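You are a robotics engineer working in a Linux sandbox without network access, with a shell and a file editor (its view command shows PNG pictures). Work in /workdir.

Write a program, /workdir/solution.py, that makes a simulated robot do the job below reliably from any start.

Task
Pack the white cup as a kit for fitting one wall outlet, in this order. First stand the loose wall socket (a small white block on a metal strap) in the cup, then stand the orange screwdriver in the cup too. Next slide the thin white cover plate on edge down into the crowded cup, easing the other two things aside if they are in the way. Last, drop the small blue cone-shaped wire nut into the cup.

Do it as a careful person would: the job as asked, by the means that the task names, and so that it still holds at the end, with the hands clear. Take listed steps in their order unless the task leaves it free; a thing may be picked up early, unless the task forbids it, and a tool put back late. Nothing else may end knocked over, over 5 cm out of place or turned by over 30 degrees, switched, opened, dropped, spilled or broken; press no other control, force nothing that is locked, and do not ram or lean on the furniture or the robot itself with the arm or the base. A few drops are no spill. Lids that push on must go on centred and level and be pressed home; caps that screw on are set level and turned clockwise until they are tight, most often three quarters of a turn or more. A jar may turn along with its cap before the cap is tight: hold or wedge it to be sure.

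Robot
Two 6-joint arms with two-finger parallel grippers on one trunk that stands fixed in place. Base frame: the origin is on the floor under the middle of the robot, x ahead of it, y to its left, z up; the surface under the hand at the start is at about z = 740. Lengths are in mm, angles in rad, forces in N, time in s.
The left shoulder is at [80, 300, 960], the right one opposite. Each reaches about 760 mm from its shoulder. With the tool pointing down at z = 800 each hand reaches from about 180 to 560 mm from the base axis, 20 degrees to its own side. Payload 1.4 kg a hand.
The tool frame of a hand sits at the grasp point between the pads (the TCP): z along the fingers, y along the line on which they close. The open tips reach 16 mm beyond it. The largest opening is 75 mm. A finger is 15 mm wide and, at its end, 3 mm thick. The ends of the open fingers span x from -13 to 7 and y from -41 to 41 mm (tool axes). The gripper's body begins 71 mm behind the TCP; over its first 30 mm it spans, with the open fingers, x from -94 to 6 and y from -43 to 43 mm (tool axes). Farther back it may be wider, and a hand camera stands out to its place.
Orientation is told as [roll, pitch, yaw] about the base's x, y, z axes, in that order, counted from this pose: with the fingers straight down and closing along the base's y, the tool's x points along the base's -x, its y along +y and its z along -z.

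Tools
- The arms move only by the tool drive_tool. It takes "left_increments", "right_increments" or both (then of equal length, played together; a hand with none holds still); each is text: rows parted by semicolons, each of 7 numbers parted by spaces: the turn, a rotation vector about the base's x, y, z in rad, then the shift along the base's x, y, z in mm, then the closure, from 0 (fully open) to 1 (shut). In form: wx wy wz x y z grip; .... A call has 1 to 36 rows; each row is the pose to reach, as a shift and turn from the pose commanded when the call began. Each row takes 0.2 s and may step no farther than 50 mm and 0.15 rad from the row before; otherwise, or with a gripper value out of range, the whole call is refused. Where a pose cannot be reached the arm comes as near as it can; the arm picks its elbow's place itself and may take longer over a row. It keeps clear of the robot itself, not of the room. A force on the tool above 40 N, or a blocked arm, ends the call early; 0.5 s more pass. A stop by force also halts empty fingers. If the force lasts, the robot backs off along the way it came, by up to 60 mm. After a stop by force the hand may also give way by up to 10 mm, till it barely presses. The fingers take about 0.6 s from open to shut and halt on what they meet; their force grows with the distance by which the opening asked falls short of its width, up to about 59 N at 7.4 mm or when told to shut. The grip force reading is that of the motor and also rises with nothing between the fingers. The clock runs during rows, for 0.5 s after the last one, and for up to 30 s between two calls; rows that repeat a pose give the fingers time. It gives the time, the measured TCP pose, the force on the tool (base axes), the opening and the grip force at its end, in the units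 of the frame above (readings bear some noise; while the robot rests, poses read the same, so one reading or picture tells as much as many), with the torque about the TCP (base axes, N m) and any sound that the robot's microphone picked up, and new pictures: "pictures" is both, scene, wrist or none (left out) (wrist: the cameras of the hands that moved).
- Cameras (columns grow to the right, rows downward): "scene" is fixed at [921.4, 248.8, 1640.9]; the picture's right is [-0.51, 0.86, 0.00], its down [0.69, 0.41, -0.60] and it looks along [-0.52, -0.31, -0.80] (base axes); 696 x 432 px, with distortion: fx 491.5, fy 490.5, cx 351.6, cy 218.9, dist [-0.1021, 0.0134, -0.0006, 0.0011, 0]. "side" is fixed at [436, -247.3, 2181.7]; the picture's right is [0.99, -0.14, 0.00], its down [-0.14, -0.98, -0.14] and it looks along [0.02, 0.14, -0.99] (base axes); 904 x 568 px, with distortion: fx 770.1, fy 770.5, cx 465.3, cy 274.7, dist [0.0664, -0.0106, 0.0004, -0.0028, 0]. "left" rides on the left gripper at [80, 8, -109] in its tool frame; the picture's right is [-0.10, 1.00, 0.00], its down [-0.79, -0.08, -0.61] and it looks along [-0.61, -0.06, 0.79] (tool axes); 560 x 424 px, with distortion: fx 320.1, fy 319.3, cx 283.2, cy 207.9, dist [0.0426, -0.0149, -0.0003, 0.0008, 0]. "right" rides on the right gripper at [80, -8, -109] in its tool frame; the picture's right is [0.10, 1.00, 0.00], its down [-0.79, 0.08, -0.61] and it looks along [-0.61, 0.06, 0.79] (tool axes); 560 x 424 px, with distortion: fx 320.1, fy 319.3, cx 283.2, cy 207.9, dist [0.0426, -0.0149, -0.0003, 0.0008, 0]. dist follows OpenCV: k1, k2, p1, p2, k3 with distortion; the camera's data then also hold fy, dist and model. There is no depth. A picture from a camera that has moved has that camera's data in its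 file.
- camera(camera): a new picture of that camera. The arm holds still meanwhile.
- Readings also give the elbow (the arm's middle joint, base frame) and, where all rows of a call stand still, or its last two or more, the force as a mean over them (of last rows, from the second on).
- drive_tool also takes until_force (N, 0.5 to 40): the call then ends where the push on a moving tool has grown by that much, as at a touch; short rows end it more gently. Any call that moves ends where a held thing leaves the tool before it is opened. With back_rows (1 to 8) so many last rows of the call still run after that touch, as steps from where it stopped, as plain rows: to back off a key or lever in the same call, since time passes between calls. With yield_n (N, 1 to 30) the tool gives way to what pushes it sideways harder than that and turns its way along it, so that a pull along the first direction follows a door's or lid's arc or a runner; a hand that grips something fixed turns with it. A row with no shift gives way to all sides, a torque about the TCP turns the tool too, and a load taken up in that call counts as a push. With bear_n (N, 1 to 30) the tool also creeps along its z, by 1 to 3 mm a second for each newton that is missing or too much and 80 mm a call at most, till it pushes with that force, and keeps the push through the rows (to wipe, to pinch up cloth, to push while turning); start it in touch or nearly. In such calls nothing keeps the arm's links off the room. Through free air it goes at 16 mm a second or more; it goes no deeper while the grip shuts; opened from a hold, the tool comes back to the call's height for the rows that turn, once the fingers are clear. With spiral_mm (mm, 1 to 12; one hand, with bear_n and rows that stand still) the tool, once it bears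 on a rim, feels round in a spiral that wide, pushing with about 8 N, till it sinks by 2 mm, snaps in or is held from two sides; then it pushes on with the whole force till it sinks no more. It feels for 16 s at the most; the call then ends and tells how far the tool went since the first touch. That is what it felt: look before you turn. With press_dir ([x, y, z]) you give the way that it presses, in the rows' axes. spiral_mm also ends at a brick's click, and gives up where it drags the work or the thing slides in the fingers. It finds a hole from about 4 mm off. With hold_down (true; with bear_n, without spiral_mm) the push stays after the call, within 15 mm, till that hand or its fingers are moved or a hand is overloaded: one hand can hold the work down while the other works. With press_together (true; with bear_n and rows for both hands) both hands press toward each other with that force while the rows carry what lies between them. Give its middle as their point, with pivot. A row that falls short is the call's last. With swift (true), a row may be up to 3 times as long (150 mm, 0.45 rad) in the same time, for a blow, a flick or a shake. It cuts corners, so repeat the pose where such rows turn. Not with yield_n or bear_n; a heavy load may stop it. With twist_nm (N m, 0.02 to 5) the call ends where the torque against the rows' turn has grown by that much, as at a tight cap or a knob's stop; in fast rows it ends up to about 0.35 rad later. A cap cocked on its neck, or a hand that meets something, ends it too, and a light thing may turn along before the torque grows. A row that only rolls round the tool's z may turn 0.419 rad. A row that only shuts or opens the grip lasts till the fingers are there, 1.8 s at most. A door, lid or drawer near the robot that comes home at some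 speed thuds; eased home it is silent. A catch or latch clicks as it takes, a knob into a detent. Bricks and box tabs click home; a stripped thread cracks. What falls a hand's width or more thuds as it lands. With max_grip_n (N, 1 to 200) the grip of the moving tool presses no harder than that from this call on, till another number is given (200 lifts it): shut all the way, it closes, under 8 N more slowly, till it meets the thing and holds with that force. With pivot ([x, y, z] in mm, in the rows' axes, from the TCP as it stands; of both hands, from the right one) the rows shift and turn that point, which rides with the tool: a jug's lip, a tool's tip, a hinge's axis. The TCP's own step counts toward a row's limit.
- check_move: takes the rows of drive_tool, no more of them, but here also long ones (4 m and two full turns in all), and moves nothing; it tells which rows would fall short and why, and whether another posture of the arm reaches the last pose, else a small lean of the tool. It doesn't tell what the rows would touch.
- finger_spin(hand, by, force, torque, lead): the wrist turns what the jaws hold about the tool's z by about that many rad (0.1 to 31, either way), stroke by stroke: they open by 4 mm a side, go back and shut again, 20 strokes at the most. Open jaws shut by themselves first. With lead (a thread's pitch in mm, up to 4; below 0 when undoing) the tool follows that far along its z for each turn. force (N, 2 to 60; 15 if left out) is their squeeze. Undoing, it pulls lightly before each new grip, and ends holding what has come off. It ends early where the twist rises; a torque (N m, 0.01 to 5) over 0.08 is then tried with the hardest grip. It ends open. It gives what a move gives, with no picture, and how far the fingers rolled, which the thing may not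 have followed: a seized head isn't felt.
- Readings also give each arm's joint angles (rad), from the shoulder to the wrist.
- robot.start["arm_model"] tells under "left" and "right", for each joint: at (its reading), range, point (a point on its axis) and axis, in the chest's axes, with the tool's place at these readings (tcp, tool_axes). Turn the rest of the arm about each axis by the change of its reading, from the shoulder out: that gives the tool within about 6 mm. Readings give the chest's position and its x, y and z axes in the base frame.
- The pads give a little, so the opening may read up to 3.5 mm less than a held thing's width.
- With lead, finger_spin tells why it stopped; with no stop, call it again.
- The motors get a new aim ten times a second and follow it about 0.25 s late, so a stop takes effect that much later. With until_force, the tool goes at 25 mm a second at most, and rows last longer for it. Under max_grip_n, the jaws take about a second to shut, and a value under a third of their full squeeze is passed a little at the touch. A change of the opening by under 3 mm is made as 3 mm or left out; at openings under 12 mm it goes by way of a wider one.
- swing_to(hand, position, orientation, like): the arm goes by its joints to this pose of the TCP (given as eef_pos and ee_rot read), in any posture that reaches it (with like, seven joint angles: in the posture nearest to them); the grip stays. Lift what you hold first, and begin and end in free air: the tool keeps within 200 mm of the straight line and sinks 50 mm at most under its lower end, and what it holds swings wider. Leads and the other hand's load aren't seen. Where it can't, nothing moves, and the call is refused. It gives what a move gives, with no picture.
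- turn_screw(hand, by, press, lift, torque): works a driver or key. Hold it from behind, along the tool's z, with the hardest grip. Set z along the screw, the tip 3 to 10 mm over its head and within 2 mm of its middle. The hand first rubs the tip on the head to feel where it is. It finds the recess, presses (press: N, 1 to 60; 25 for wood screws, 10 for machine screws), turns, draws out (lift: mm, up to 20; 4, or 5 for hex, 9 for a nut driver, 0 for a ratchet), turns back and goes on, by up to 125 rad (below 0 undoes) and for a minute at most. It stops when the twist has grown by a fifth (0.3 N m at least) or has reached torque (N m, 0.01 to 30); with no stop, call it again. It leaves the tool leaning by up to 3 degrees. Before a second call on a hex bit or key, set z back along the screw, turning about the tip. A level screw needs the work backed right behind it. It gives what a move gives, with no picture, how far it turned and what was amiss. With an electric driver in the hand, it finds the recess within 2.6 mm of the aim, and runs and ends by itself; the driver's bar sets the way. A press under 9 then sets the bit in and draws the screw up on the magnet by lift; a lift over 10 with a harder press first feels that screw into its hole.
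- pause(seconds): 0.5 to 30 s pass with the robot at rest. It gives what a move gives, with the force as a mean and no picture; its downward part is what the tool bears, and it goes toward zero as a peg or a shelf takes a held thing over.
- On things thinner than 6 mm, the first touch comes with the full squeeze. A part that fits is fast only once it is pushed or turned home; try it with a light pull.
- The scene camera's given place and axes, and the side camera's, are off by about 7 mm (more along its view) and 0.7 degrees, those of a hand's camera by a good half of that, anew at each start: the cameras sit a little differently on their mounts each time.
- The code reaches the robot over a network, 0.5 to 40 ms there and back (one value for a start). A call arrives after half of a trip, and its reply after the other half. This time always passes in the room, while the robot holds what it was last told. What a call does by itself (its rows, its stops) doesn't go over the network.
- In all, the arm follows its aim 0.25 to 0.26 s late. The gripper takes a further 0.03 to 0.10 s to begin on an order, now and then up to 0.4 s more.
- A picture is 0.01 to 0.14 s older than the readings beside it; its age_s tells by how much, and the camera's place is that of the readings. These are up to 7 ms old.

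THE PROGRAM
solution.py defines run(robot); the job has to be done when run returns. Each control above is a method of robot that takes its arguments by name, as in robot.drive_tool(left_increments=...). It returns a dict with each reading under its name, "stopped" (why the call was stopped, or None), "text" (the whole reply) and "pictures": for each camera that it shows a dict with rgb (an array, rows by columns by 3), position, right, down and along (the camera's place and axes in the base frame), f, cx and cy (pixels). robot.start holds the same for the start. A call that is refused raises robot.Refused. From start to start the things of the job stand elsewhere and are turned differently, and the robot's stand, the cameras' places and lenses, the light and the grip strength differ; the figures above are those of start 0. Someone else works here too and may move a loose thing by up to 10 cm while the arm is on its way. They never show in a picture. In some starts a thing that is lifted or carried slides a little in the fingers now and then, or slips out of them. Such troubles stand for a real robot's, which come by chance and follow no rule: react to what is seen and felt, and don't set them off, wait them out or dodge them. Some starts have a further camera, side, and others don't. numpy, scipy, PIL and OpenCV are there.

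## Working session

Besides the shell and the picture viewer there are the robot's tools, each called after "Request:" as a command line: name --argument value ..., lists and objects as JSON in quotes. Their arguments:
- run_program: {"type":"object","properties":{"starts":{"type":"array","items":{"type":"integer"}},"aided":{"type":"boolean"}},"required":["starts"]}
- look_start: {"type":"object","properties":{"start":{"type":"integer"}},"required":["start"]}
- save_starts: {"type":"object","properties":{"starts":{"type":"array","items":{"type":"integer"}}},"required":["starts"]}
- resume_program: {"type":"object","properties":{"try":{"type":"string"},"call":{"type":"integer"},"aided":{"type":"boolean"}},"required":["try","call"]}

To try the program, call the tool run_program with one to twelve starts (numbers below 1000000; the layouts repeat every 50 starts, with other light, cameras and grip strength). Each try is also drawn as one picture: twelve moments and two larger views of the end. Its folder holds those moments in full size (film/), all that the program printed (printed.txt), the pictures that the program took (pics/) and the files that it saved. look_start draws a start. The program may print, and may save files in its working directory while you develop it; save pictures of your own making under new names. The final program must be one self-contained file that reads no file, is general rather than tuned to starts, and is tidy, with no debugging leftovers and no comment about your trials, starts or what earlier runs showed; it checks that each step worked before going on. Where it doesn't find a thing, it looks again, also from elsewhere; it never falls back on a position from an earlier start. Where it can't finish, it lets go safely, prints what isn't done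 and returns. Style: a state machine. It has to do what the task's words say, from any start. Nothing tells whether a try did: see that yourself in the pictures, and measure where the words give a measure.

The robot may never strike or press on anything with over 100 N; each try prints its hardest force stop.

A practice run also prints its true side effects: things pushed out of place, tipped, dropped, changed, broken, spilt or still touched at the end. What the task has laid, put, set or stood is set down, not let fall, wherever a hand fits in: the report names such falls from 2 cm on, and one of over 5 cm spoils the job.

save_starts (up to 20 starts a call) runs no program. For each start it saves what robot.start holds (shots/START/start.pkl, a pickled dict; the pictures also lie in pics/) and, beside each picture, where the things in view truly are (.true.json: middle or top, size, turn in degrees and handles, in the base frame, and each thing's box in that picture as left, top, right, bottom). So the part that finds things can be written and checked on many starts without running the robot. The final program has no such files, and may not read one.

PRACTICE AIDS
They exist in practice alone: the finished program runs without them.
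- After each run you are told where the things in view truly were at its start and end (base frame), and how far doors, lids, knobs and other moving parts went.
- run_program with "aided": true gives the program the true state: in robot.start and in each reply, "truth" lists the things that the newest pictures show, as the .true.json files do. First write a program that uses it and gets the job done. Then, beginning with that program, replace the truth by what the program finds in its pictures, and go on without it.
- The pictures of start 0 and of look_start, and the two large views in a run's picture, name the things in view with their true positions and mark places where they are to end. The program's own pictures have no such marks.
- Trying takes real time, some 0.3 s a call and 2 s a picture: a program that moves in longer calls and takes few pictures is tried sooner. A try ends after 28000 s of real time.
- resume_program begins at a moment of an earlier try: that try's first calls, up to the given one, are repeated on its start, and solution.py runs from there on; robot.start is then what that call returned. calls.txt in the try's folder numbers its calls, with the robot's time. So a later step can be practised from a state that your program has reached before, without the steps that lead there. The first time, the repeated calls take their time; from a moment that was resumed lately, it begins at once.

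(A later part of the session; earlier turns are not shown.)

```bash
cd /workdir; cat dev/src/07_job.py
```

```text
# ----------------------------------------------------------------------------------------- job

ORDER = ('socket', 'screwdriver', 'plate', 'nut')
MAX_SETBACKS = 14
MAX_STEPS = 250
BACK = Pose([0, 0, -70])

# Places in the cup: x away from the left shoulder, y toward the side that the screwdriver's handle
# is to lean to, z over the cup's floor. A thing's foot is the middle of its lower end.
STANDING = np.array([[0.0, 0, -1], [0, -1, 0], [-1, 0, 0]])
FOOT = {'socket': [52, 0, 7.2], 'screwdriver': [102, 0, 0], 'plate': [57, 0, 0], 'nut': [0, 0, 0]}
HOVER = {'socket': (3, 0, 128), 'screwdriver': (-8, 0, 128), 'plate': (-24, 0, 128),
         'nut': (-12, -20, 145)}
HANDLE_BEARING = 72 * DEG


class Job:
    """The state machine. Each state is a method that returns the next state."""

    def __init__(self, robot):
        self.robot, self.bench = robot, Bench()
        self.hands = {side: Hand(robot, side, self.bench) for side in SIDES}
        self.left, self.right = self.hands['left'], self.hands['right']
        self.todo = list(ORDER)
        self.setbacks = 0
        self.hints = {}             # where the fixed cameras last showed each thing, best first
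        self.near_edge = BENCH[1, 0]    # the table reaches at least this far toward the robot
        self.facing = 0.0           # the heading of the cup's x
        self.side = 1               # 1 if the cup's y is to the left, -1 if to the right
        self.handle = None          # the heading to which the screwdriver in the cup leans
        self.cup_is_fresh = False   # whether the left hand has found it since taking its load
        self.pick = self.spot = None

    def run(self):
        state = self.begin
        for _ in range(MAX_STEPS):
            try:
                state = state()
            except (Trouble, self.robot.Refused) as trouble:
                print('Setback:', trouble)
                self.setbacks += 1
                state = self.recover if self.setbacks <= MAX_SETBACKS else None
            if not state:
                break
        self.finish()

    @property
    def name(self):
        return self.todo[0]

    # --- getting about

    def blocks(self, but=None):
        """The obstacles, leaving one thing out."""
        blocks = [CHEST] + [thing_block(name, self.bench.pose(name))
                            for name in self.bench.known if name != but]
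        for name, pose in self.bench.clutter.items():
            blocks += [Block(pose, *part[:3], TABLE + part[3]) for part in CLUTTER[name].bulk]
        if self.handle is not None:
            handle = Pose(self.cup_frame().p + 55 * heading(self.handle), about_z(self.handle))
            blocks.append(Block(handle, 15, 0, 22, FLOOR + 190))
        return blocks

    def travel(self, hand, goal, blocks=()):
        hand.follow(route(hand, goal, self.blocks() + list(blocks)))

    def rest(self, hand, blocks=()):
        if norm(hand.pose.p - resting_pose(hand.side).p) > 25:
            self.travel(hand, resting_pose(hand.side), blocks)

    def alone(self, hand):
        """Clear the other arm out of a hand's way."""
        self.rest(self.right if hand is self.left else self.left)
        return hand

    # --- finding things

    def survey(self):
        """Look at the whole bench with the fixed cameras."""
        held = [hand.load.name for hand in self.hands.values() if hand.load]
        sightings = {name: [] for name in ['cup'] + self.todo if name not in held}
        for hand in self.hands.values():
            self.rest(hand)
        for camera in sorted(set(self.robot.start['pictures']) - set(SIDES)):
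            picture = self.robot.camera(camera=camera)['pictures'][camera]
            view = View(picture, camera_pose(picture))
            for name, found in sightings.items():
                for seen in find(view, name):
                    place = view.on_level(view.project(seen.pose.p), SHAPES[name].height)
                    found.append((seen.score, Pose(place, seen.pose.R)))
            for name in set(CLUTTER) - set(self.bench.clutter):
                self.note_clutter(view, name)
        for name, found in sightings.items():
            self.hints[name] = []
            for score, pose in sorted(found, key=lambda item: -item[0]):
                if score > SHAPES[name].proof - 0.08 and all(norm(pose.p - other.p) > 60
                                                             for other in self.hints[name]):
                    self.hints[name].append(pose)
            if self.hints[name] and (name not in self.bench.known
                                     or norm(self.hints[name][0].p - self.bench.pose(name).p) > 45):
                self.bench.put(name, self.hints[name][0])

    def note_clutter(self, view, name):
        seen = find_clutter(view, name)
        if seen:
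            self.bench.clutter[name] = seen.pose

    def sight(self, hand, view, name, radius):
        """Find a thing in a hand's picture, within a radius of where it is thought to be."""
        expected = self.bench.pose(name)
        window = np.array([expected.p[:2] - radius, expected.p[:2] + radius])
        for seen in find(view, name, window, expected)[:2]:
            from_tool = hand.pose.inverse() @ seen.pose
            if seen.score > SHAPES[name].proof and self.bench.observe(name, seen, hand.side, hand.read):
                if name != 'cup':
                    self.near_edge = min(self.near_edge,
                                         footprint(name, self.bench.pose(name))[:, 0].min())
                return hand.pose @ from_tool
        return None

    def look(self, hand, name, radius=140):
        """Take a picture and find a thing in it, and also whatever else it shows well."""
        hand.shoot()
        if not self.sight(hand, hand.view(), name, radius):
            return False
        view = hand.view()
        for other in sorted(self.bench.known - {name}):
            if view.shows(self.extent(other)).mean() > 0.85:
                self.sight(hand, view, other, 40)
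        for other in CLUTTER:
            self.note_clutter(view, other)
        return True

    def extent(self, name, border=0):
        """Points that a picture should show of a thing."""
        length, width, _ = SHAPES[name].half + border
        points = lattice((-length, 0, length), (-width, 0, width), (0,))
        if name == 'cup':
            points = np.vstack([CUP_RIM[40::4, :3], lattice((-30, 30), (-30, 30), (-60,))])
        return self.bench.pose(name) @ points

    def visit(self, hand, name):
        """Look for a thing where it is thought to be, from up to two places."""
        slopes = (30, 40, 50, 60) if name == 'cup' else (40, 50, 60, 72, 85)
        tried = []
        for pose in viewpoints(hand, self.extent(name, 35), self.blocks(), 225, slopes):
            if all(norm(pose.p - other.p) > 70 for other in tried):
                self.travel(hand, pose)
                if self.look(hand, name):
                    return True
                tried.append(pose)
            if len(tried) == 2:
                break
        return False

    def looker(self, name):
        far_right = self.bench.pose(name).p[1] < (0 if name == 'screwdriver' else -130)
        return self.alone(self.right if far_right and name != 'cup' else self.left)

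    def sweep(self, name):
        """Search the bench with the hands' cameras, part by part."""
        for x, y in ((440, 100), (440, 380), (600, 240), (440, -200), (560, -50)):
            hand = self.alone(self.left if y > 0 else self.right)
            part = lattice((-100, 0, 100), (-130, 0, 130), (0,)) + [x, y, TABLE]
            for pose in itertools.islice(viewpoints(hand, part, self.blocks(), 330, (45, 60)), 1):
                self.travel(hand, pose)
                hand.shoot()
                for seen in find(hand.view(), name)[:1]:
                    if seen.score > SHAPES[name].proof - 0.08:
                        yield seen.pose

    def seek(self, name):
        """Get a close sighting: where the thing was, where the fixed cameras hint, or anywhere."""
        if name in self.bench.known and self.visit(self.looker(name), name):
            return
        self.survey()
        for hint in itertools.chain(self.hints[name][:3], self.sweep(name)):
            self.bench.put(name, hint)
            if self.visit(self.looker(name), name):
                return
        self.bench.known.discard(name)
        raise Trouble(f'the {name} was not found')

    def check_load(self, hand):
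        """Find how a load lies in the hand: it may have slid since the last look."""
        load = hand.load
        by_neck = load.name == 'screwdriver' and load.pose.inverse().p[0] > -30
        if load.name == 'nut' or by_neck:
            return
        hand.shoot()
        view = hand.own_view()
        still = fit(view, aloft(load.name), load.pose, (0.05,) * 6, (2,))
        seen = find_in_fingers(view, load.name, load.pose, 2)
        self.trace('load', hand, seen, still)
        if seen.score > max(0.3, still.score + 0.03):
            load.pose = seen.pose

    def take_post(self):
        """Bring the right hand's camera to where it sees the cup and the room over it from the side."""
        frame, left = self.cup_frame(), self.left.pose.p
        arm = Block(Pose((left + shoulder('left')) / 2, about_z(outward('left', left))),
                    norm((left - shoulder('left'))[:2]) / 2, 0, 70, 1400)
        points = frame @ np.vstack([lattice((-40, 40), (-40, 40), (0, 106)),
                                    lattice((-15,), (-30, 30), (150, 190, 235))])
        self.right.closure = 0.0
        for pose in viewpoints(self.right, points, self.blocks() + [arm], 260, (15, 25),
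                               self.facing + np.array([60, 65, 55, 50, 70, 45, 40, 80]) * DEG):
            self.travel(self.right, pose, [arm])
            return

    def watch(self):
        """With the right hand's camera, find the cup, and how the left hand's load stands to it."""
        left, right, load = self.left, self.right, self.left.load
        right.shoot()
        cup = self.sight(right, left.shade(right.view(), left.pose), 'cup', 130)
        if cup and load and load.name != 'nut':
            frame = self.cup_frame().inverse()
            camera = frame @ (right.pose @ right.mount - (cup.p - self.bench.pose('cup').p))
            tool = frame @ left.pose
            view = right.shade(View(right.picture, camera), camera @ right.mount.inverse())
            left.shade(view, tool, load=False)
            poses = [tool @ load.pose.turned_about(np.zeros(3), about_y(tip * DEG))
                     for tip in range(-15, 16, 3)]
            steps = np.arange(-14, 15, 2)
            guess = best_match(view, aloft(load.name), poses, lattice(steps, (0,), steps))
            seen = fit(view, aloft(load.name), guess, (4, 1.5, 4, 1, 2.5, 1.5), (3, 2, 2))
            self.trace('watch', left, seen, tool)
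            if seen.score > 0.33:
                load.pose = tool.inverse() @ seen.pose
        return cup is not None

    def trace(self, *args):
        pass

    # --- states: fetching

    def begin(self):
        self.survey()
        for name in self.bench.known - {'cup'}:
            self.near_edge = min(self.near_edge,
                                 footprint(name, self.bench.pose(name))[:, 0].min() + 20)
        return self.find_cup

    def find_cup(self):
        """Find the cup with the left hand, and let the right hand's camera learn where that is."""
        self.seek('cup')
        if self.name == ORDER[0]:
            self.facing = outward('left', self.bench.pose('cup').p)
            self.side = max((1, -1), key=self.room_for_handle)
        self.cup_is_fresh = bool(self.left.load)
        self.take_post()
        self.watch()
        return self.carry if self.left.load else self.locate

    def room_for_handle(self, side):
        """How far the screwdriver's handle would be from the things that are picked up after it."""
        handle = self.cup_frame() @ (80 * heading(side * HANDLE_BEARING))
        return min([150] + [norm(self.bench.pose(name).p - handle)
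                            for name in self.bench.known & {'plate', 'nut'}])

    def packing_grip(self):
        """The grip for the next thing, with the slants at which the arm can put it in the cup."""
        name, frame = self.name, self.cup_frame()

        def reach(grasp):
            return min(inverse('left', frame @ Pose([0, 0, z], about_y(lean * DEG) @ STANDING)
                               @ Pose(FOOT[name]).inverse() @ grasp)[1]
                       for z in (0, 150) for lean in (-6, 7)) / MIN_MARGIN

        return PACKING_GRIPS[name] if name == 'nut' else PACKING_GRIPS[name].narrowed(reach)

    def locate(self):
        self.cup_is_fresh = False
        self.seek(self.name)
        return self.choose

    def choose(self):
        """Take the thing for packing if the left hand can; else hand it over or shift it first."""
        name = self.name
        grip, pose, blocks = self.packing_grip(), self.bench.pose(name), self.blocks(but=name)
        options = [(pick.worth + 0.4, pick, None) for pick in picks(['left'], grip, pose, blocks)[:1]]
        if name == 'screwdriver':
            options += [(pick.worth + 0.3, pick, None)
                        for pick in picks(['right'], SHIFTING_GRIPS[name], pose, blocks)[:1]]
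        if name in SHIFTING_GRIPS and not any(worth > 0.95 for worth, _, _ in options):
            options.append(plan_shift(grip, pose, blocks, self.near_edge))
        worth, self.pick, self.spot = max(options, key=lambda option: option[0],
                                          default=(0, None, None))
        self.trace('choose', worth)
        if not self.pick:
            raise Trouble(f'no hand can get at the {name}')
        return self.approach

    def thing(self):
        """The thing's pose as last seen, turned the way round that the pick has it."""
        return min(ways_round(self.name, self.bench.pose(self.name)),
                   key=lambda pose: norm(self.pick.thing.twist_to(pose)[3:]))

    def approach(self):
        """Bring the open fingers over the thing, making sure that it is still there."""
        hand, name = self.alone(self.hands[self.pick.side]), self.name
        hand.closure = 1 - self.pick.grip.opening / FULL_OPENING
        self.travel(hand, self.thing() @ self.pick.grasp + LIFT)
        if not self.look(hand, name):
            raise Trouble(f'the {name} is not where it was')
        moved = self.pick.thing.twist_to(self.thing())
        if norm(moved[:3]) > 12 or norm(moved[3:]) > 8 * DEG:
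            return self.choose
        return self.grasp

    def line_up(self, hand, height):
        """Hover over the grasp, and give the thing's pose as the hand's camera sees it from there."""
        hand.settle(self.thing() @ self.pick.grasp + UP * height, 2.0, step=10)
        hand.shoot()
        seen = self.sight(hand, hand.view(), self.name, 20)
        thing = self.thing()
        if not seen or self.name == 'nut':
            return thing
        twists = [thing.twist_to(pose) for pose in ways_round(self.name, seen)]
        return thing.twisted(min(twists, key=lambda twist: norm(twist[3:])) * [1, 1, 0.6, 0.4, 0.4, 1])

    def grasp(self):
        hand, name, grip = self.hands[self.pick.side], self.name, self.pick.grip
        if name == 'plate':
            for _ in range(4):
                thing = self.line_up(hand, 14)
                tool = thing @ self.pick.grasp
                hand.settle(tool + UP * 11, 0.8)
                hand.move(tool - UP * 3.5, step=3)
                self.trace('at grasp', hand, tool)
                if hand.pose.p[2] - tool.p[2] < 3:
                    break
            hand.relax()
        else:
            thing = self.line_up(hand, 32)
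            tool = thing @ self.pick.grasp
            hand.settle(tool + UP * 10, 1.2, step=8)
            hand.move(tool, step=4)
        self.trace('at grasp', hand, tool)
        hand.grip(grip.force)
        self.trace('gripped', hand)
        if not grip.holds(hand):
            hand.open(grip.opening)
            hand.move(tool + LIFT)
            raise Trouble(f'the fingers did not close on the {name} as they should')
        held = hand.pose.inverse() @ thing
        held.p[1] = 0
        hand.load = Load(name, held, hand.opening)
        self.bench.known.discard(name)
        hand.move(tool + UP * 25, tool + LIFT)
        self.check_load(hand)
        if self.spot:
            return self.shift
        return self.carry if hand is self.left else self.hand_over

    def put_down(self, hand, spot):
        name, opening = hand.load.name, min(FULL_OPENING, hand.load.width + 24)
        self.travel(hand, spot @ hand.load.pose.inverse() + LIFT)
        self.check_load(hand)
        tool = spot @ hand.load.pose.inverse()
        hand.settle(tool + UP * 14, 2.0)
        hand.move(tool - UP * 3, step=4)
        hand.relax()
        self.trace('shifted', hand, tool)
        hand.open(opening)
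        self.bench.put(name, spot, 6.0)
        hand.move(tool + UP * 20, tool + LIFT)

    def shift(self):
        """Put the thing down again, where the left hand can take it for packing."""
        self.put_down(self.hands[self.pick.side], self.spot)
        return self.choose

    def hand_over(self):
        """Pass the screwdriver from the right hand to the left, which takes it from behind."""
        left, right, grip = self.left, self.right, self.packing_grip()
        grasp = Pose(R=about_x(math.pi)) @ Pose([-62, 0, -4], grip.grasps[0].R)
        thing = meeting(right.load, grasp)
        self.travel(right, thing @ right.load.pose.inverse())
        thing = right.pose @ right.load.pose
        left.closure = 0.0
        self.travel(left, thing @ grasp @ Pose([30, 0, -70]),
                    [Block(Pose(thing.p - [0, 100, 0]), 110, 100, 15, 1200)])
        for stand_off, play in (([30, 0, -70], 16), ([8, 0, -36], 6)):
            left.settle(thing @ grasp @ Pose(stand_off), 3.0)
            left.shoot()
            seen = find_in_fingers(left.own_view(), 'screwdriver', left.pose.inverse() @ thing, play)
            self.trace('meet', left, seen, left.pose.inverse() @ thing)
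            if seen.score > 0.3:
                thing = left.pose @ seen.pose
        left.settle(thing @ grasp, 1.5, step=8)
        left.grip(grip.force)
        self.trace('gripped', left)
        if not grip.holds(left):
            left.open()
            left.move(left.pose @ BACK)
            raise Trouble('the left hand missed the screwdriver')
        left.load = Load('screwdriver', grasp.inverse() @ Pose(R=about_x(math.pi)), left.opening)
        right.open(60)
        right.move(right.pose @ BACK)
        self.rest(right, [Block(Pose(thing.p + [0, 100, 0]), 110, 100, 15, 1200)])
        self.check_load(left)
        return self.carry

    # --- states: packing

    def cup_frame(self):
        return Pose([*self.bench.pose('cup').p[:2], FLOOR], about_z(self.facing))

    def standing(self, foot, lean=(0, 0)):
        """The left tool's pose that stands its load on a place in the cup, leaning by degrees."""
        load, frame = self.left.load, self.cup_frame()
        foot = np.array(foot) * [1, self.side, 1]

        def tool(extra):
            if load.name == 'nut':
                axes = tool_axes(self.facing, (62 - extra) * DEG)
                return Pose(frame @ foot - axes @ load.pose.p, axes)
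            axes = turn(np.array([-lean[1] * self.side, lean[0] + extra, 0]) * DEG) @ STANDING
            return frame @ Pose(foot, axes) @ Pose(FOOT[load.name]).inverse() @ load.pose.inverse()

        return max((tool(extra) for extra in sorted(range(-10, 11), key=abs)),
                   key=lambda pose: min(self.left.margin(pose), 0.02))

    def carry(self):
        """Bring the load over the cup, coming from the side that is free."""
        hand, place = self.alone(self.left), np.array(HOVER[self.name])
        self.travel(hand, self.standing(place + [-30, 0, 22]))
        hand.settle(self.standing(place + [0, 0, 6]), 3.0, step=10)
        return self.align

    def align(self):
        """Check from the side that the load is over the cup, and put that right."""
        cup = self.bench.pose('cup').p
        self.bench.loosen('cup', 4.0)
        self.take_post()
        if not self.watch() and not self.cup_is_fresh:
            raise Trouble('the cup is not where it was')
        if norm(self.bench.pose('cup').p - cup) > 15:
            return self.carry
        self.left.settle(self.standing(HOVER[self.name]), 1.2)
        self.trace('hover', self.left)
        return {'socket': self.stand_socket, 'screwdriver': self.stand_screwdriver,
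                'plate': self.slide_plate, 'nut': self.drop_nut}[self.name]

    def foot(self):
        """Where in the cup the foot of the left hand's load is."""
        load = self.left.load
        place = self.cup_frame().inverse() @ (self.left.pose @ load.pose @ FOOT[load.name])
        return place * [1, self.side, 1]

    def lower(self, *stages, step=4):
        """Move the load through stages (foot, lean), and tell whether it came down so far."""
        self.left.move(*(self.standing(*stage) for stage in stages), step=step)
        self.trace('h%d' % stages[-1][0][2], self.left)
        return self.foot()[2] < max(stages[-1][0][2], 0) + (6 if self.name == 'plate' else 12)

    def let_go(self, opening, *way_out):
        """Open the left hand, and leave by shifts given as (back along the fingers, up)."""
        hand = self.left
        self.trace('down', hand)
        hand.relax()
        hand.open(opening)
        pose = hand.pose
        hand.move(*(pose @ Pose([0, 0, -back]) + UP * up for back, up in way_out), step=10)
        return self.inspect

    def stand_socket(self):
        """Stand the socket with its back against the far wall."""
        self.left.move(self.standing((5, -1, 80)), step=10)
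        self.left.settle(self.standing((7, -2, 20), (1, 0)), 1.5, step=10)
        self.trace('h20', self.left)
        if not self.lower(((12, -2, 12), (2, 0)), ((11, -2, -2), (3, 0)), step=3):
            raise Trouble('the socket did not reach the floor of the cup')
        return self.let_go(30, (10, 22), (60, 50))

    def stand_screwdriver(self):
        """Stand the screwdriver across the cup, in front of the socket, with its neck on the rim."""
        way = heading(HANDLE_BEARING)
        self.left.move(self.standing((-7, 0, 50)), step=12)
        self.left.settle(self.standing(-24 * way + UP * 14, 24 * way), 1.5, step=10)
        self.trace('h14', self.left)
        if not self.lower((-29 * way + UP * 7, 27 * way), (-30 * way - UP * 1, 27.5 * way), step=3):
            raise Trouble('the screwdriver did not reach the floor of the cup')
        self.handle = self.facing + self.side * HANDLE_BEARING
        return self.let_go(FULL_OPENING, (40, 0), (80, 10))

    def slide_plate(self):
        """Put the plate in corner first, and slide it down along the screwdriver."""
        self.left.settle(self.standing((-22, 3, 119), (0, -10)), 1.2)
        self.left.settle(self.standing((-9, 3, 119), (0, -10)), 1.2, step=5)
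        self.trace('h119', self.left)
        for stages in ((((-9, 3, 103), (0, -10)),),
                       (((-9, -3, 103), (0, -10)), ((-9, -3, 93), (0, -9)), ((-9, 0, 75), (0, 0))),
                       (((-8, 0, 48), (-1, 0)),), (((-7, 0, 25), (-2, 0)),), (((-5, 0, 2), (-2, 0)),)):
            if not self.lower(*stages):
                return self.ease_aside
        return self.let_go(FULL_OPENING, (20, 4), (70, 25))

    def ease_aside(self):
        """Ease what stops the plate toward the far wall, and draw the plate out to try again."""
        foot = self.foot() * [1, 0, 1]
        self.left.move(*(self.standing(foot + shift) for shift in ([0, 0, 4], [8, 0, 8], [0, 0, 12])),
                       step=3)
        raise Trouble('something was in the way of the plate')

    def drop_nut(self):
        self.left.settle(self.standing((-2, -20, 123)), 1.5, step=8)
        return self.let_go(34, (15, 15), (70, 30))

    def inspect(self):
        """Look into the cup."""
        hand = self.left
        self.todo.pop(0)
        hand.closure = 0.0
        self.bench.loosen('cup', 10.0)
        self.watch()
        self.alone(hand)
        for pose in viewpoints(hand, self.extent('cup'), self.blocks(), 200, (40, 50, 60)):
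            self.travel(hand, pose)
            break
        self.look(hand, 'cup', 40)
        self.trace('inspect', hand)
        return self.locate if self.todo else None

    # --- states: setbacks

    def free(self, hand):
        """Lift a hand straight out from among the things."""
        if not hand.load:
            hand.open()
        pose = hand.pose
        for _ in range(8):
            if (hand_gap(self.blocks(), pose, hand.opening, hand.load) < 12
                    and hand.margin(pose + UP * 20) > 0):
                pose = pose + UP * 20
        if pose.p[2] > hand.pose.p[2]:
            hand.move(pose, step=10)

    def recover(self):
        """Get the hands clear, and take the step up again from what they hold."""
        if self.left.load and self.right.load:
            self.right.open()
        if norm(self.left.pose.p - self.right.pose.p) < 130:
            empty = self.right if self.left.load else self.left
            empty.open()
            empty.move(empty.pose @ BACK)
        for hand in self.hands.values():
            self.free(hand)
        if self.left.load or self.right.load:
            self.bench.loosen('cup', 10.0)
            return self.shift if self.spot else self.find_cup if self.left.load else self.hand_over
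        return self.locate if 'cup' in self.bench.known else self.find_cup

    def finish(self):
        """Put down what is still held, fold the arms away, and tell what is not done."""
        for hand in self.hands.values():
            try:
                if self.todo:
                    self.free(hand)
                spot = hand.load and plan_put_down(hand, self.blocks(), self.near_edge)
                if spot:
                    self.put_down(hand, spot)
                self.rest(hand)
            except (Trouble, self.robot.Refused) as trouble:
                print('Setback:', trouble)
        print('Not in the cup: ' + ', '.join(self.todo) if self.todo else 'The cup is packed.')


def run(robot):
    Job(robot).run()
```

Request:
resume_program --try "016_start22" --call 29 --aided true

```text
start 22: the program ran to its end; ended at 681 s after 314 calls; force stops 0; side effects: wash cup was pushed out of place; picture: runs/017_start22/film.png
truly, at the start (base frame, mm): unfitted wall receptacle middle [363.0, 234.0, 752.0], turned -97.0 degrees; wash cup top [530.0, 104.0, 744.0], turned -5.0 degrees; cross screwdriver middle [399.0, -299.0, 755.0], turned 137.0 degrees; outlet cover plate middle [420.0, 133.0, 743.0], turned -2.0 degrees; wire nut middle [545.0, 185.0, 752.0], turned -107.0 degrees; laser level switch middle [574.0, -389.0, 841.0], turned to -0.0 degrees (shut 0.0, open 44.0); laser level middle [580.0, -400.0, 787.0], turned -75.0 degrees; flagging tape middle [460.0, -94.0, 755.0], turned -90.0 degrees; brush cup middle [530.0, 104.0, 795.0], turned -5.0 degrees; wire nut middle [654.0, 374.0, 755.0], turned -97.0 degrees; stud finder middle [420.0, -580.0, 756.0], turned 70.0 degrees; wire nut middle [682.0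, 342.0, 755.0], turned -87.0 degrees; stud finder switch middle [405.0, -620.0, 778.0], turned to -0.0 degrees (shut 0.0, open 44.0); wire nut middle [654.0, 469.0, 755.0], turned -180.0 degrees; wire nut middle [710.0, 311.0, 755.0], turned -171.0 degrees; wire nut middle [682.0, 438.0, 755.0], turned -175.0 degrees
truly, at the end (base frame, mm): unfitted wall receptacle middle [404.0, 220.0, 783.0], turned -114.0 degrees; wash cup top [400.0, 219.0, 747.0], turned 2.0 degrees; cross screwdriver middle [399.0, -299.0, 755.0], turned 137.0 degrees; outlet cover plate middle [420.0, 133.0, 743.0], turned -2.0 degrees; wire nut middle [545.0, 185.0, 752.0], turned -107.0 degrees; brush cup middle [400.0, 223.0, 798.0], turned 2.0 degrees; laser level switch middle [574.0, -389.0, 841.0], turned to -0.0 degrees (shut 0.0, open 44.0); pendulum lock middle [539.0, -390.0, 787.0], turned to -0.0 degrees (shut 0.0, open 44.0); stud finder middle [420.0, -580.0, 756.0], turned 70.0 degrees; laser level middle [580.0, -400.0, 787.0], turned -75.0 degrees; stud finder switch middle [405.0, -620.0, 778.0], turned to -0.0 degrees (shut 0.0, open 44.0); flagging tape middle [460.0, -94.0, 755.0], turned -90.0 degrees; electrical box middle [580.0, -580.0, 775.0], turned -40.0 degrees; wire nut middle [654.0, 374.0, 755.0], turned -97.0 degrees; wire nut middle [654.0, 469.0, 755.0], turned -180.0 degrees
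truly, parts that move: laser level switch turns from 0 (shut) to 44 (open) degrees: -0 at the start, -0 to -0 on the way, -0 at the end; stud finder switch turns from 0 (shut) to 44 (open) degrees: -0 at the start, -0 to -0 on the way, -0 at the end; voltage pen switch turns from 0 (shut) to 44 (open) degrees: -0 at the start, -0 to -0 on the way, -0 at the end; print button slides from 0 (shut) to 3 (open) mm: -0 at the start, -0 to -0 on the way, -0 at the end; label dial turns from 0 (shut) to 120 (open) degrees: 0 at the start, 0 to 0 on the way, 0 at the end; pendulum lock turns from 0 (shut) to 44 (open) degrees: -0 at the start, -0 to -0 on the way, -0 at the end

13,3 down [21.  1. 52.] 87 cup None op 17.3 28 | relax [21.  1. 52.] 87 cup None op 17.3 28 | soft [21.  1. 52.] 87 cup None op 17.8 6 | 21 [22.  1. 52.] 87 cup None op 19.2 0 | 30 [22. -0. 52.] 86 cup None op 29.9 0 | 
11,3 down [18.  0. 52.] 86 cup None op 17.1 26 | relax [19.  1. 52.] 86 cup None op 17.1 27 | soft [19.  2. 52.] 86 cup None op 17.7 6 | 21 [21.  0. 51.] 84 cup None op 21.1 0 | 30 [21.  0. 51.] 84 cup None op 30.1 0 | 
9,4 down [16.  1. 51.] 82 cup None op 17.1 26 | relax [16.  1. 51.] 82 cup None op 17.1 26 | soft [16.  1. 51.] 82 cup None op 17.7 7 | 21 [18. -1. 50.] 79 cup None op 21.7 0 | 30 [18. -1. 50.] 79 cup None op 29.7 0 | 
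7,5 down [16.  0. 50.] 78 cup None op 17.1 27 | relax [16.  0. 50.] 78 cup None op 17.1 26 | soft [16.  0. 50.] 78 cup None op 17.7 6 | 21 [17. -1. 49.] 76 cup None op 18.9 0 | 30 [17. -1. 49.] 76 cup None op 29.9 0 |    STOP 33 stopped in row 1 (left hand): the held thing left the tool; the commanded pose is now the measured one
Setback: the socket slipped out of the left hand
Setback: the socket was not found
Setback: the socket was not found
Setback: the socket was not found
Setback: the socket was not found
Setback: the socket was not found
Setback: the socket was not found
Setback: the socket was not found
Setback: the socket was not found
Setback: the socket was not found
Setback: the socket was not found
Setback: the socket was not found
Setback: the socket was not found
Setback: the socket was not found
Setback: the socket was not found
Not in the cup: socket, screwdriver, plate, nut
```

```bash
cd /workdir; cat dev/src/04_bench.py dev/src/05_hand.py dev/src/06_plan.py
```

```text
# ------------------------------------------------------------------------- what is known so far

# An arm's errors: six joint offsets, a shift of the whole arm, and how much it droops.
ERROR_MEAN = np.r_[np.zeros(6), 2.0, 0.0, 3.5, 0.06]
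ERROR_SPREAD = np.r_[np.array([0.6, 0.7, 0.6, 2.6, 1.8, 2.3]) * DEG, 3.0, 3.0, 3.0, 0.05]
LOOK_NOISE = np.diag([0.9, 0.9, 0.9, 0.3 * DEG, 0.3 * DEG, 0.3 * DEG]) ** 2
HOME_LEVERS = {side: jacobian(*forward(side, inverse(side, Pose([395, 300 * s, 885],
                                                                FINGERS_DOWN))[0]))[:3]
               for side, s in SIDES.items()}


class Bench:
    """A Kalman filter over both arms' errors and the places (x, y, yaw) of the resting things."""

    def __init__(self):
        self.slots = {side: np.arange(10) + 10 * k for k, side in enumerate(SIDES)}
        self.slots.update({name: np.arange(3) + 20 + 3 * k for k, name in enumerate(SHAPES)})
        self.state = np.r_[ERROR_MEAN, ERROR_MEAN, np.zeros(3 * len(SHAPES))]
        self.covariance = np.diag(np.r_[ERROR_SPREAD, ERROR_SPREAD, np.ones(3 * len(SHAPES))] ** 2)
        self.known = set()
        self.clutter = {}

    def errors(self, side, joints):
        """What the joints' readings lack, and the shift of the whole arm."""
        error = self.state[self.slots[side]]
        return (error[:6] + error[9] * droop(*forward(side, joints)),
                error[6:9] - HOME_LEVERS[side] @ error[:6])

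    def true_pose(self, side, read):
        joints = inverse(side, read)[0]
        offsets, shift = self.errors(side, joints)
        return forward(side, joints + offsets)[0] + shift

    def joints_for(self, side, pose):
        """The joint readings that put the tool truly at a pose, and their margin of reach."""
        offsets, shift = self.errors(side, inverse(side, pose)[0])
        joints, margin = inverse(side, pose - shift)
        joints = joints - offsets
        return joints, min(margin + 0.03, (joints - JOINT_RANGE[:, 0]).min(),
                           (JOINT_RANGE[:, 1] - joints).min()) if margin > 0 else margin

    def pose(self, name):
        x, y, yaw = self.state[self.slots[name]]
        return Pose([x, y, SHAPES[name].height], about_z(yaw))

    def put(self, name, pose, spread=20.0):
        """Take it that a thing lies about here, whatever was known of it."""
        slot = self.slots[name]
        self.state[slot] = *pose.p[:2], bearing(pose.R[:, 0])
        self.covariance[slot, :] = self.covariance[:, slot] = 0
        self.covariance[slot, slot] = np.array([spread, spread, spread / 50]) ** 2
        self.known.add(name)

    def loosen(self, name, spread):
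        """Allow that a thing may have been nudged."""
        slot = self.slots[name][:2]
        self.covariance[slot, slot] += spread ** 2

    def observe(self, name, sighting, side, read):
        """Take in a hand camera's sighting. Tells whether it suits a thing at rest on the table."""
        before = self.state.copy(), self.covariance.copy(), set(self.known)
        if name in self.known and self.update(name, sighting, side, read, 30):
            return True
        self.put(name, sighting.pose, 40.0)
        if self.update(name, sighting, side, read, 45):
            return True
        self.state, self.covariance, self.known = before
        return False

    def update(self, name, sighting, side, read, gate):
        slot, seen = self.slots[name], sighting.pose
        yaw = self.state[slot[2]]
        if SHAPES[name].repeat:
            period = SHAPES[name].repeat
            self.state[slot[2]] += period * round((bearing(seen.R[:, 0]) - yaw) / period)
        tool, points, axes = forward(side, inverse(side, read)[0])
        levers = jacobian(tool, points, axes)
        effect = np.c_[levers, np.eye(6, 3), levers @ droop(tool, points, axes)]
        effect[:3, :6] -= HOME_LEVERS[side]
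        carry = carry_twist(tool.p, seen.p)
        design = np.zeros((6, len(self.state)))
        design[:, self.slots[side]] = -carry @ effect
        design[[0, 1, 5], slot] = 1
        surprise = self.pose(name).twist_to(seen)
        noise = 2 * sighting.covariance + carry @ LOOK_NOISE @ carry.T
        expected = design @ self.covariance @ design.T + noise
        misfit = surprise @ np.linalg.solve(expected, surprise)
        if misfit > gate:
            return False
        expected += noise * max(0.0, misfit / 10 - 1)
        gain = self.covariance @ design.T @ np.linalg.inv(expected)
        self.state += gain @ surprise
        self.covariance -= gain @ design @ self.covariance
        self.covariance = (self.covariance + self.covariance.T) / 2
        return True


# --------------------------------------------------------------------------------------- hands

FULL_OPENING = 75.0
FRICTION = np.array([0.22, 0.66, 0.33, 0.33, 0.2, 0.23]) * DEG      # how far a joint trails its aim
AIM_RANGE = (JOINT_RANGE[:, 0] + [0.01, 0.01, FOREARM_BEND + 0.06, 0.01, 0.01, 0.01],
             JOINT_RANGE[:, 1] - 0.01)
MAX_SAG = np.array([0.4, 0.8, 0.8, 2.2, 0.6, 0.8]) * DEG


class Load:
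    """A thing in a hand, with its pose in the tool's axes and its width between the fingers."""

    def __init__(self, name, pose, width=0.0):
        self.name, self.pose, self.width = name, pose, width

    def corners(self):
        length, width, top = SHAPES[self.name].half
        if self.name == 'screwdriver':
            slices = [(-102, 14, 14), (-50, 17, 17), (5, 13, 13), (55, 3, 3), (102, 3, 3)]
        else:
            slices = [(x * length, width, top / 2) for x in (-1, 0, 1)]
        return self.pose @ [[x, a * y, b * z] for x, y, z in slices for a in (-1, 1) for b in (-1, 1)]


class Hand:
    """One arm. Its methods take and give true poses, by way of the errors found so far."""

    def __init__(self, robot, side, bench):
        self.robot, self.side, self.bench = robot, side, bench
        self.take_readings(robot.start)
        self.aim = self.read            # the pose last commanded, as the readings would give it
        self.way = np.zeros(6)          # which way each joint last turned
        self.sag = np.zeros(6)          # how far each joint gives under the load
        self.closure = 0.0
        self.load = None
        self.picture = robot.start['pictures'][side]
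        self.given_mount = self.read.inverse() @ camera_pose(self.picture)
        self.mount, self.mount_errors = self.given_mount, []
        self.refine_mount(self.picture)

    def take_readings(self, reply):
        roll, pitch, yaw = reply[self.side + '_ee_rot']
        self.read = Pose(reply[self.side + '_eef_pos'],
                         about_z(yaw) @ about_y(pitch) @ about_x(roll) @ FINGERS_DOWN)
        self.opening = reply[self.side + '_opening']

    @property
    def pose(self):
        return self.bench.true_pose(self.side, self.read)

    @property
    def joints(self):
        return inverse(self.side, self.read)[0]

    def margin(self, pose):
        return self.bench.joints_for(self.side, pose)[1]

    # --- seeing

    def refine_mount(self, picture):
        """Find how the camera truly sits from where it sees the open fingers."""
        view, fingers = View(picture, self.mount), finger_outline(self.opening)
        guess = Pose()
        if len(self.mount_errors) < 3:
            guess = slide(view, lambda eye: fingers, [guess], 11, 10)
        seen = fit(view, lambda eye: fingers, guess, (6, 6, 6, 0.2, 0.2, 0.2))
        if seen.score > 0.65:
            self.mount_errors.append(self.given_mount.twist_to(seen.pose.inverse() @ self.mount))
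            self.mount = self.given_mount.twisted(np.median(self.mount_errors, axis=0))

    def shade(self, camera, tool, load=True):
        """Leave out of a picture what the gripper and its load hide."""
        for hull in gripper_hulls(self.opening):
            camera.blind(tool @ hull)
        if load and self.load:
            camera.blind(tool @ self.load.corners())
        return camera

    def shoot(self):
        self.picture = self.robot.camera(camera=self.side)['pictures'][self.side]
        self.read = camera_pose(self.picture) @ self.given_mount.inverse()
        if self.opening > 50 and not self.load and len(self.mount_errors) < 7:
            self.refine_mount(self.picture)

    def view(self):
        """The last picture, placed in the room."""
        return self.shade(View(self.picture, self.pose @ self.mount), self.pose)

    def own_view(self):
        """The last picture, placed in the tool's axes."""
        return self.shade(View(self.picture, self.mount, FAINT_NEAR), Pose(), load=False)

    # --- moving

    def drive(self, aims, **options):
        """Command these aims, in as many rows as they need."""
        rows = [self.aim]
        for aim in aims:
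            rows += line(rows[-1], aim, 45.0, 0.14)
        for first in range(1, len(rows), 36):
            twists = [self.aim.twist_to(row) for row in rows[first:first + 36]]
            text = '; '.join(' '.join('%.4f' % v for v in (*t[3:], *t[:3], self.closure))
                             for t in twists)
            reply = self.robot.drive_tool(**{self.side + '_increments': text}, **options)
            self.take_readings(reply)
            fell_short = re.search(r'as far as the arm can:[^(]*\b%d\b' % len(twists), reply['text'])
            self.aim = self.read if reply['stopped'] or fell_short else self.aim.twisted(twists[-1])
            if self.load and (self.opening < self.load.width / 2
                              or 'left the tool' in (reply['stopped'] or '')):
                load, self.load = self.load, None
                self.bench.put(load.name, self.pose @ load.pose, 60.0)
                raise Trouble(f'the {load.name} slipped out of the {self.side} hand')
            if reply['stopped']:
                raise Trouble(f'the {self.side} arm was stopped: {reply["stopped"]}')

    def follow(self, poses):
        """Pass through poses, a row each, aiming past each by the joints' friction."""
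        at, aims = self.joints, []
        for pose in poses:
            goal = self.bench.joints_for(self.side, pose)[0]
            turning = np.abs(goal - at) > 0.06 * DEG
            self.way = np.where(turning, np.sign(goal - at), self.way)
            at = np.where(turning, goal, at)
            aim = np.clip(goal + self.sag + self.way * FRICTION, *AIM_RANGE)
            aims.append(forward(self.side, aim)[0])
        self.drive(aims)

    def move(self, *poses, step=15.0):
        """Go through poses in straight lines."""
        path = [self.pose]
        for pose in poses:
            path += line(path[-1], pose, step, step / 200)
        self.follow(path[1:])

    def settle(self, pose, tolerance=1.0, step=15.0):
        """Go to a pose in free air, and lead the aim until the soft joints have come to it."""
        self.move(pose, step=step)
        for _ in range(4):
            miss = self.pose.twist_to(pose)
            if max(norm(miss[:3]), 80 * norm(miss[3:])) <= tolerance:
                return
            error = self.bench.joints_for(self.side, pose)[0] - self.joints
            self.sag += error * np.where(error * self.way > 0, 0.9, 0.4)
            self.sag = np.clip(self.sag, -MAX_SAG, MAX_SAG)
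            self.follow([pose])

    def relax(self):
        """Stop pressing on whatever the hand has met."""
        self.way = np.zeros(6)
        self.drive([forward(self.side, self.joints + self.sag)[0]])

    def grip(self, force):
        self.closure = 1.0
        self.drive([self.aim] * 6, max_grip_n=force)

    def open(self, opening=FULL_OPENING):
        self.load, self.closure = None, 1 - opening / FULL_OPENING
        self.drive([self.aim] * 4)
        self.sag = np.zeros(6)


# ------------------------------------------------------------------------------------ planning

MIN_MARGIN = 0.04       # least distance of a joint from its limit
LOW_CLUTTER = 34.0      # how high unseen things on the table are taken to stand
LIFT = UP * 60


GRIPPER_BODY = np.vstack([lattice((-94, -69, -44, -19, 6), (-43, -15, 15, 43), (-71, -101)),
                          lattice((-76, -44, -12), (-30, 30), (-130, -165)),
                          lattice((-140, -108), (-30, 0, 30), (-135, -195)),
                          lattice((67, 93), (-21, 21), (-105, -135)),
                          lattice((10, 38), (0,), (-118,))])
FINGER = np.array([[7, 0, 16], [-4, 0, 16], [7, 3, 14], [-4, 3, 14], [7.5, 4, 0], [-13, 3, 2],
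                   [8, 6, -14], [-28, 5, -15], [8, 14, -35], [-46, 8, -35], [8, 23, -56],
                   [-30, 23, -56], [-60, 23, -56], [-90, 23, -56], [-90, 0, -56], [-66, 0, -45]])


def finger_points(opening):
    return np.vstack([FINGER * [1, s, 1] + [0, s * opening / 2, 0] for s in (1, -1)])


class Block:
    """An upright obstacle whose footprint is a rectangle with a border."""

    def __init__(self, pose, length, width, border, top):
        self.pose, self.half, self.border, self.top = pose, np.array([length, width]), border, top

    def gap(self, points):
        local = np.abs((points - self.pose.p) @ self.pose.R[:, :2]) - self.half
        level = np.linalg.norm(np.maximum(local, 0), axis=-1) + np.minimum(local.max(-1), 0)
        return np.maximum(level - self.border, points[..., 2] - self.top).min()


CHEST = Block(Pose([0, 0, 0]), 125, 420, 0, 935)


def thing_block(name, pose):
    length, width, top = SHAPES[name].half
    if length == width:
        return Block(pose, 0, 0, length, TABLE + top)
    return Block(pose, length, width, 0, TABLE + top)


def gap(blocks, points):
    return min(block.gap(points) for block in blocks)


def hand_gap(blocks, pose, opening, load=None):
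    """How far a gripper and its load are from the obstacles and, near enough, from the table."""
    points = np.vstack([GRIPPER_BODY, finger_points(opening)] + ([load.corners()] if load else []))
    points = pose @ points
    return min(gap(blocks, points), points[:, 2].min() - TABLE - LOW_CLUTTER)


def joint_path(side, stops):
    """Poses along even sweeps of the joints from each stop to the next."""
    joints = [inverse(side, stop)[0] for stop in stops]
    path = []
    for a, b in zip(joints, joints[1:]):
        count = max(2, math.ceil(max(np.abs(b - a) / [0.05, 0.06, 0.08, 0.11, 0.11, 0.12])))
        path += [forward(side, a + (b - a) * k / count)[0] for k in (*range(1, count + 1), count)]
    return path


def perch(side, point):
    """A high, half-folded pose that faces a point."""
    yaw = outward(side, point)
    return Pose(shoulder(side) + heading(yaw) * 400 + UP * 135, tool_axes(yaw, 40 * DEG))


def route(hand, goal, blocks):
    """The plainest path to a goal that keeps clear of the obstacles, or else the clearest."""
    start, side = hand.pose, hand.side

    def clearance(pose):
        return hand_gap(blocks, pose, hand.opening, hand.load)

    def raised(pose):
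        back = -heading(outward(side, pose.p))
        return [[]] + [[pose + shift] for shift in (UP * 60, UP * 40 + back * 70, UP * 130,
                                                    UP * 130 + back * 90)
                       if hand.margin(pose + shift) > 0]

    ways = [first + last for first in raised(start) for last in raised(goal)]
    ways.sort(key=len)
    ways += [way[:1] + [perch(side, start.p), perch(side, goal.p)] + way[1:] for way in ways]
    wanted = min(25.0, clearance(start) - 3, clearance(goal) - 3)
    best = None
    for way in ways:
        path = joint_path(side, [start] + way + [goal])
        least = min(clearance(pose) for pose in path)
        if least >= wanted:
            return path
        if best is None or least > best[0]:
            best = least, path
    return best[1]


def viewpoints(hand, points, blocks, distance, slopes, azimuths=None):
    """Tool poses from which a hand's camera sees these points, the best first."""
    camera = hand.shade(Camera(hand.picture, hand.mount), Pose())
    target, side, now = points.mean(0), hand.side, hand.joints
    if azimuths is None:
        azimuths = outward(side, target) + np.array([0, -25, 25, -50, 50]) * DEG
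    ranked = []
    for (rank, azimuth), slope, pitch, yaw, scale in itertools.product(
            enumerate(azimuths), slopes, range(-40, 70, 10), (-28, 0, 28), (1.0, 1.15, 1.35)):
        if not 35 <= slope + pitch <= 95:
            continue
        eye = target + distance * scale * (UP * math.sin(slope * DEG)
                                           - heading(azimuth) * math.cos(slope * DEG))
        axes = tool_axes(azimuth + yaw * DEG, pitch * DEG)
        pose = Pose(eye - axes @ hand.mount.p, axes)
        local = pose.inverse() @ points
        share = camera.shows(local).mean()
        if share > 0.5:
            joints, margin = inverse(side, pose)
            if margin > 0.06:
                off_middle = norm(camera.project(local.mean(0)) - camera.middle + [0, 70]) / 300
                ranked.append((3 * share - scale - 0.3 * off_middle - 0.25 * norm(joints - now)
                               - 0.06 * rank, pose))
    for _, pose in sorted(ranked, key=lambda item: -item[0]):
        if hand.margin(pose) > MIN_MARGIN and hand_gap(blocks, pose, hand.opening, hand.load) > 25:
            yield pose


def resting_pose(side):
    """Folded up over the table's edge, where the arm hides nothing from the fixed cameras."""
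    yaw = 15 * DEG * SIDES[side]
    return Pose(shoulder(side) + heading(yaw) * 250 + UP * 85, tool_axes(yaw, 25 * DEG))


HALF_TURN = Pose(R=about_z(math.pi))


class Grip:
    """How a thing is taken from the table."""

    def __init__(self, name, places, slants, tips, opening, width, force, slack=4.5,
                 either_way=False):
        self.name, self.opening, self.force = name, opening, force
        self.widths = width - slack, width + slack      # what the shut fingers may read
        self.bulk = np.vstack([GRIPPER_BODY, finger_points(opening), finger_points(width)])
        self.grasps = []    # the tool's poses in the thing's axes, the best first
        for along, slant in itertools.product(places, np.array(slants) * DEG):
            depth = 16 * math.sin(slant) + max(13 * math.cos(slant), -7 * math.cos(slant))
            place = [along - 16 * math.cos(slant), 0, TABLE + tips + depth - SHAPES[name].height]
            axes = about_y(slant - math.pi / 2) @ np.diag([1.0, -1.0, -1.0])
            self.grasps.append(Pose(place, axes))
            if either_way:
                self.grasps.append(Pose(place, HALF_TURN.R @ axes))

    def holds(self, hand):
        return self.widths[0] < hand.opening < self.widths[1]

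    def narrowed(self, worth):
        """This grip with just the grasps that are worth 1 or more, or else with the best one."""
        grip = copy.copy(self)
        grip.grasps = [g for g in self.grasps if worth(g) >= 1] or [max(self.grasps, key=worth)]
        return grip


# Places are the fingertips' along the thing's x, tips their height; slants are from x to the fingers.
PACKING_GRIPS = {
    'socket': Grip('socket', [-44], [66, 70, 62, 74], tips=6, opening=45, width=17.5, force=30),
    'screwdriver': Grip('screwdriver', [-59], [76, 72, 80, 84],
                        tips=2.5, opening=56, width=32, force=45),
    'plate': Grip('plate', [-48], [66, 70, 62, 74], tips=0, opening=75, width=69.5, force=30),
    'nut': Grip('nut', [0], [125, 115, 105, 95, 85, 75],
                tips=4, opening=40, width=17, force=20, slack=11),
}
SHIFTING_GRIPS = {
    'socket': Grip('socket', [0], [90, 100, 80, 110, 70, 120, 130],
                   tips=3, opening=60, width=33, force=35),
    'screwdriver': Grip('screwdriver', [-7], [90, 100, 80, 110, 120],
                        tips=2.5, opening=48, width=25, force=45, either_way=True),
    'plate': Grip('plate', [0, 42, -42], [90, 100, 80, 110, 120],
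                  tips=0, opening=75, width=69.5, force=30),
}


def ways_round(name, pose):
    """The poses in which a resting thing looks the same."""
    if name == 'nut':
        return [Pose(pose.p, about_z(yaw * DEG)) for yaw in range(0, 360, 15)]
    return [pose] if name == 'screwdriver' else [pose, pose @ HALF_TURN]


def ease(side, tool, grip, blocks):
    """How easily a hand gets down to a grasp: 1 with room to spare, 0 at the limit."""
    reach = inverse(side, tool)[1] / 0.14
    if reach <= 0:
        return reach
    room = gap(blocks, tool @ grip.bulk) / 22
    return min(1.0, reach, room, inverse(side, tool + LIFT)[1] / 0.14)


class Pick:
    """A hand, a grip, and the tool's pose in the axes of the thing turned one way round."""

    def __init__(self, side, grip, thing, grasp, worth):
        self.side, self.grip, self.thing, self.grasp, self.worth = side, grip, thing, grasp, worth


def picks(sides, grip, pose, blocks):
    """The ways to pick a thing up, the best first."""
    found = []
    for side, thing, (rank, grasp) in itertools.product(sides, ways_round(grip.name, pose),
                                                        enumerate(grip.grasps)):
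        tool = thing @ grasp
        worth = ease(side, tool, grip, blocks)
        if worth > 0:
            worth -= 0.15 * rank / len(grip.grasps) + 0.02 * abs(inverse(side, tool)[0][5])
            found.append(Pick(side, grip, thing, grasp, worth))
    return sorted(found, key=lambda pick: -pick.worth)


def footprint(name, pose):
    length, width, _ = SHAPES[name].half
    return pose @ lattice(np.linspace(-length, length, 7), (-width, 0, width), (0,)) * [1, 1, 0]


def plan_shift(final, pose, blocks, near_edge):
    """A pick, and a free spot to put the thing down on from which the final grip can take it."""
    name, grasp, best = final.name, final.grasps[0], (0.0, None, None)
    holds = picks(SIDES, SHIFTING_GRIPS[name], pose, blocks)
    places = lattice(near_edge + np.arange(45, 180, 25), np.arange(-20, 460, 30), (pose.p[2],))
    for place in sorted(places, key=lambda place: norm(place - pose.p)):
        for yaw in np.arange(75, 286, 15) * DEG:
            spot = Pose(place, about_z(outward('left', place) + yaw))
            worth = min(ease('left', spot @ grasp, final, blocks),
                        gap(blocks, footprint(name, spot)) / 35) - norm(place - pose.p) / 2000
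            for hold, end in itertools.product(holds[:10] if worth > best[0] else (),
                                               ways_round(name, spot)):
                both = min(worth, hold.worth,
                           ease(hold.side, end @ hold.grasp, hold.grip, blocks))
                if both > best[0]:
                    best = both, hold, end
    return best


def plan_put_down(hand, blocks, near_edge):
    """The nearest free spot on which a hand can put its load down."""
    load, height = hand.load, SHAPES[hand.load.name].height
    places = lattice(near_edge + np.arange(45, 180, 25), np.arange(-300, 460, 30), (height,))
    for place in sorted(places, key=lambda place: norm(place - hand.pose.p)):
        for yaw, flip in itertools.product(np.arange(0, 360, 20) * DEG, (0, math.pi)):
            spot = Pose(place, about_z(yaw) @ about_x(flip))
            tool = spot @ load.pose.inverse()
            if (tool.R[2, 2] < 0 and gap(blocks, footprint(load.name, spot)) > 25
                    and ease(hand.side, tool, SHIFTING_GRIPS['plate'], blocks) > 0.5):
                return spot
    return None


def meeting(load, grasp):
    """A pose between the arms where the left hand can take a load over from the right hand."""
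    def reach(thing):
        return min(inverse('right', thing @ load.pose.inverse())[1],
                   *(inverse('left', thing @ grasp @ Pose([0, 0, -back]))[1] for back in (0, 70)))

    return max((Pose([x, 0, 1010], about_z(yaw * DEG) @ about_y(tip * DEG) @ about_x(math.pi / 2))
                for x in (380, 400, 420) for tip in range(0, 181, 15) for yaw in (-15, 0, 15)),
               key=reach)
```

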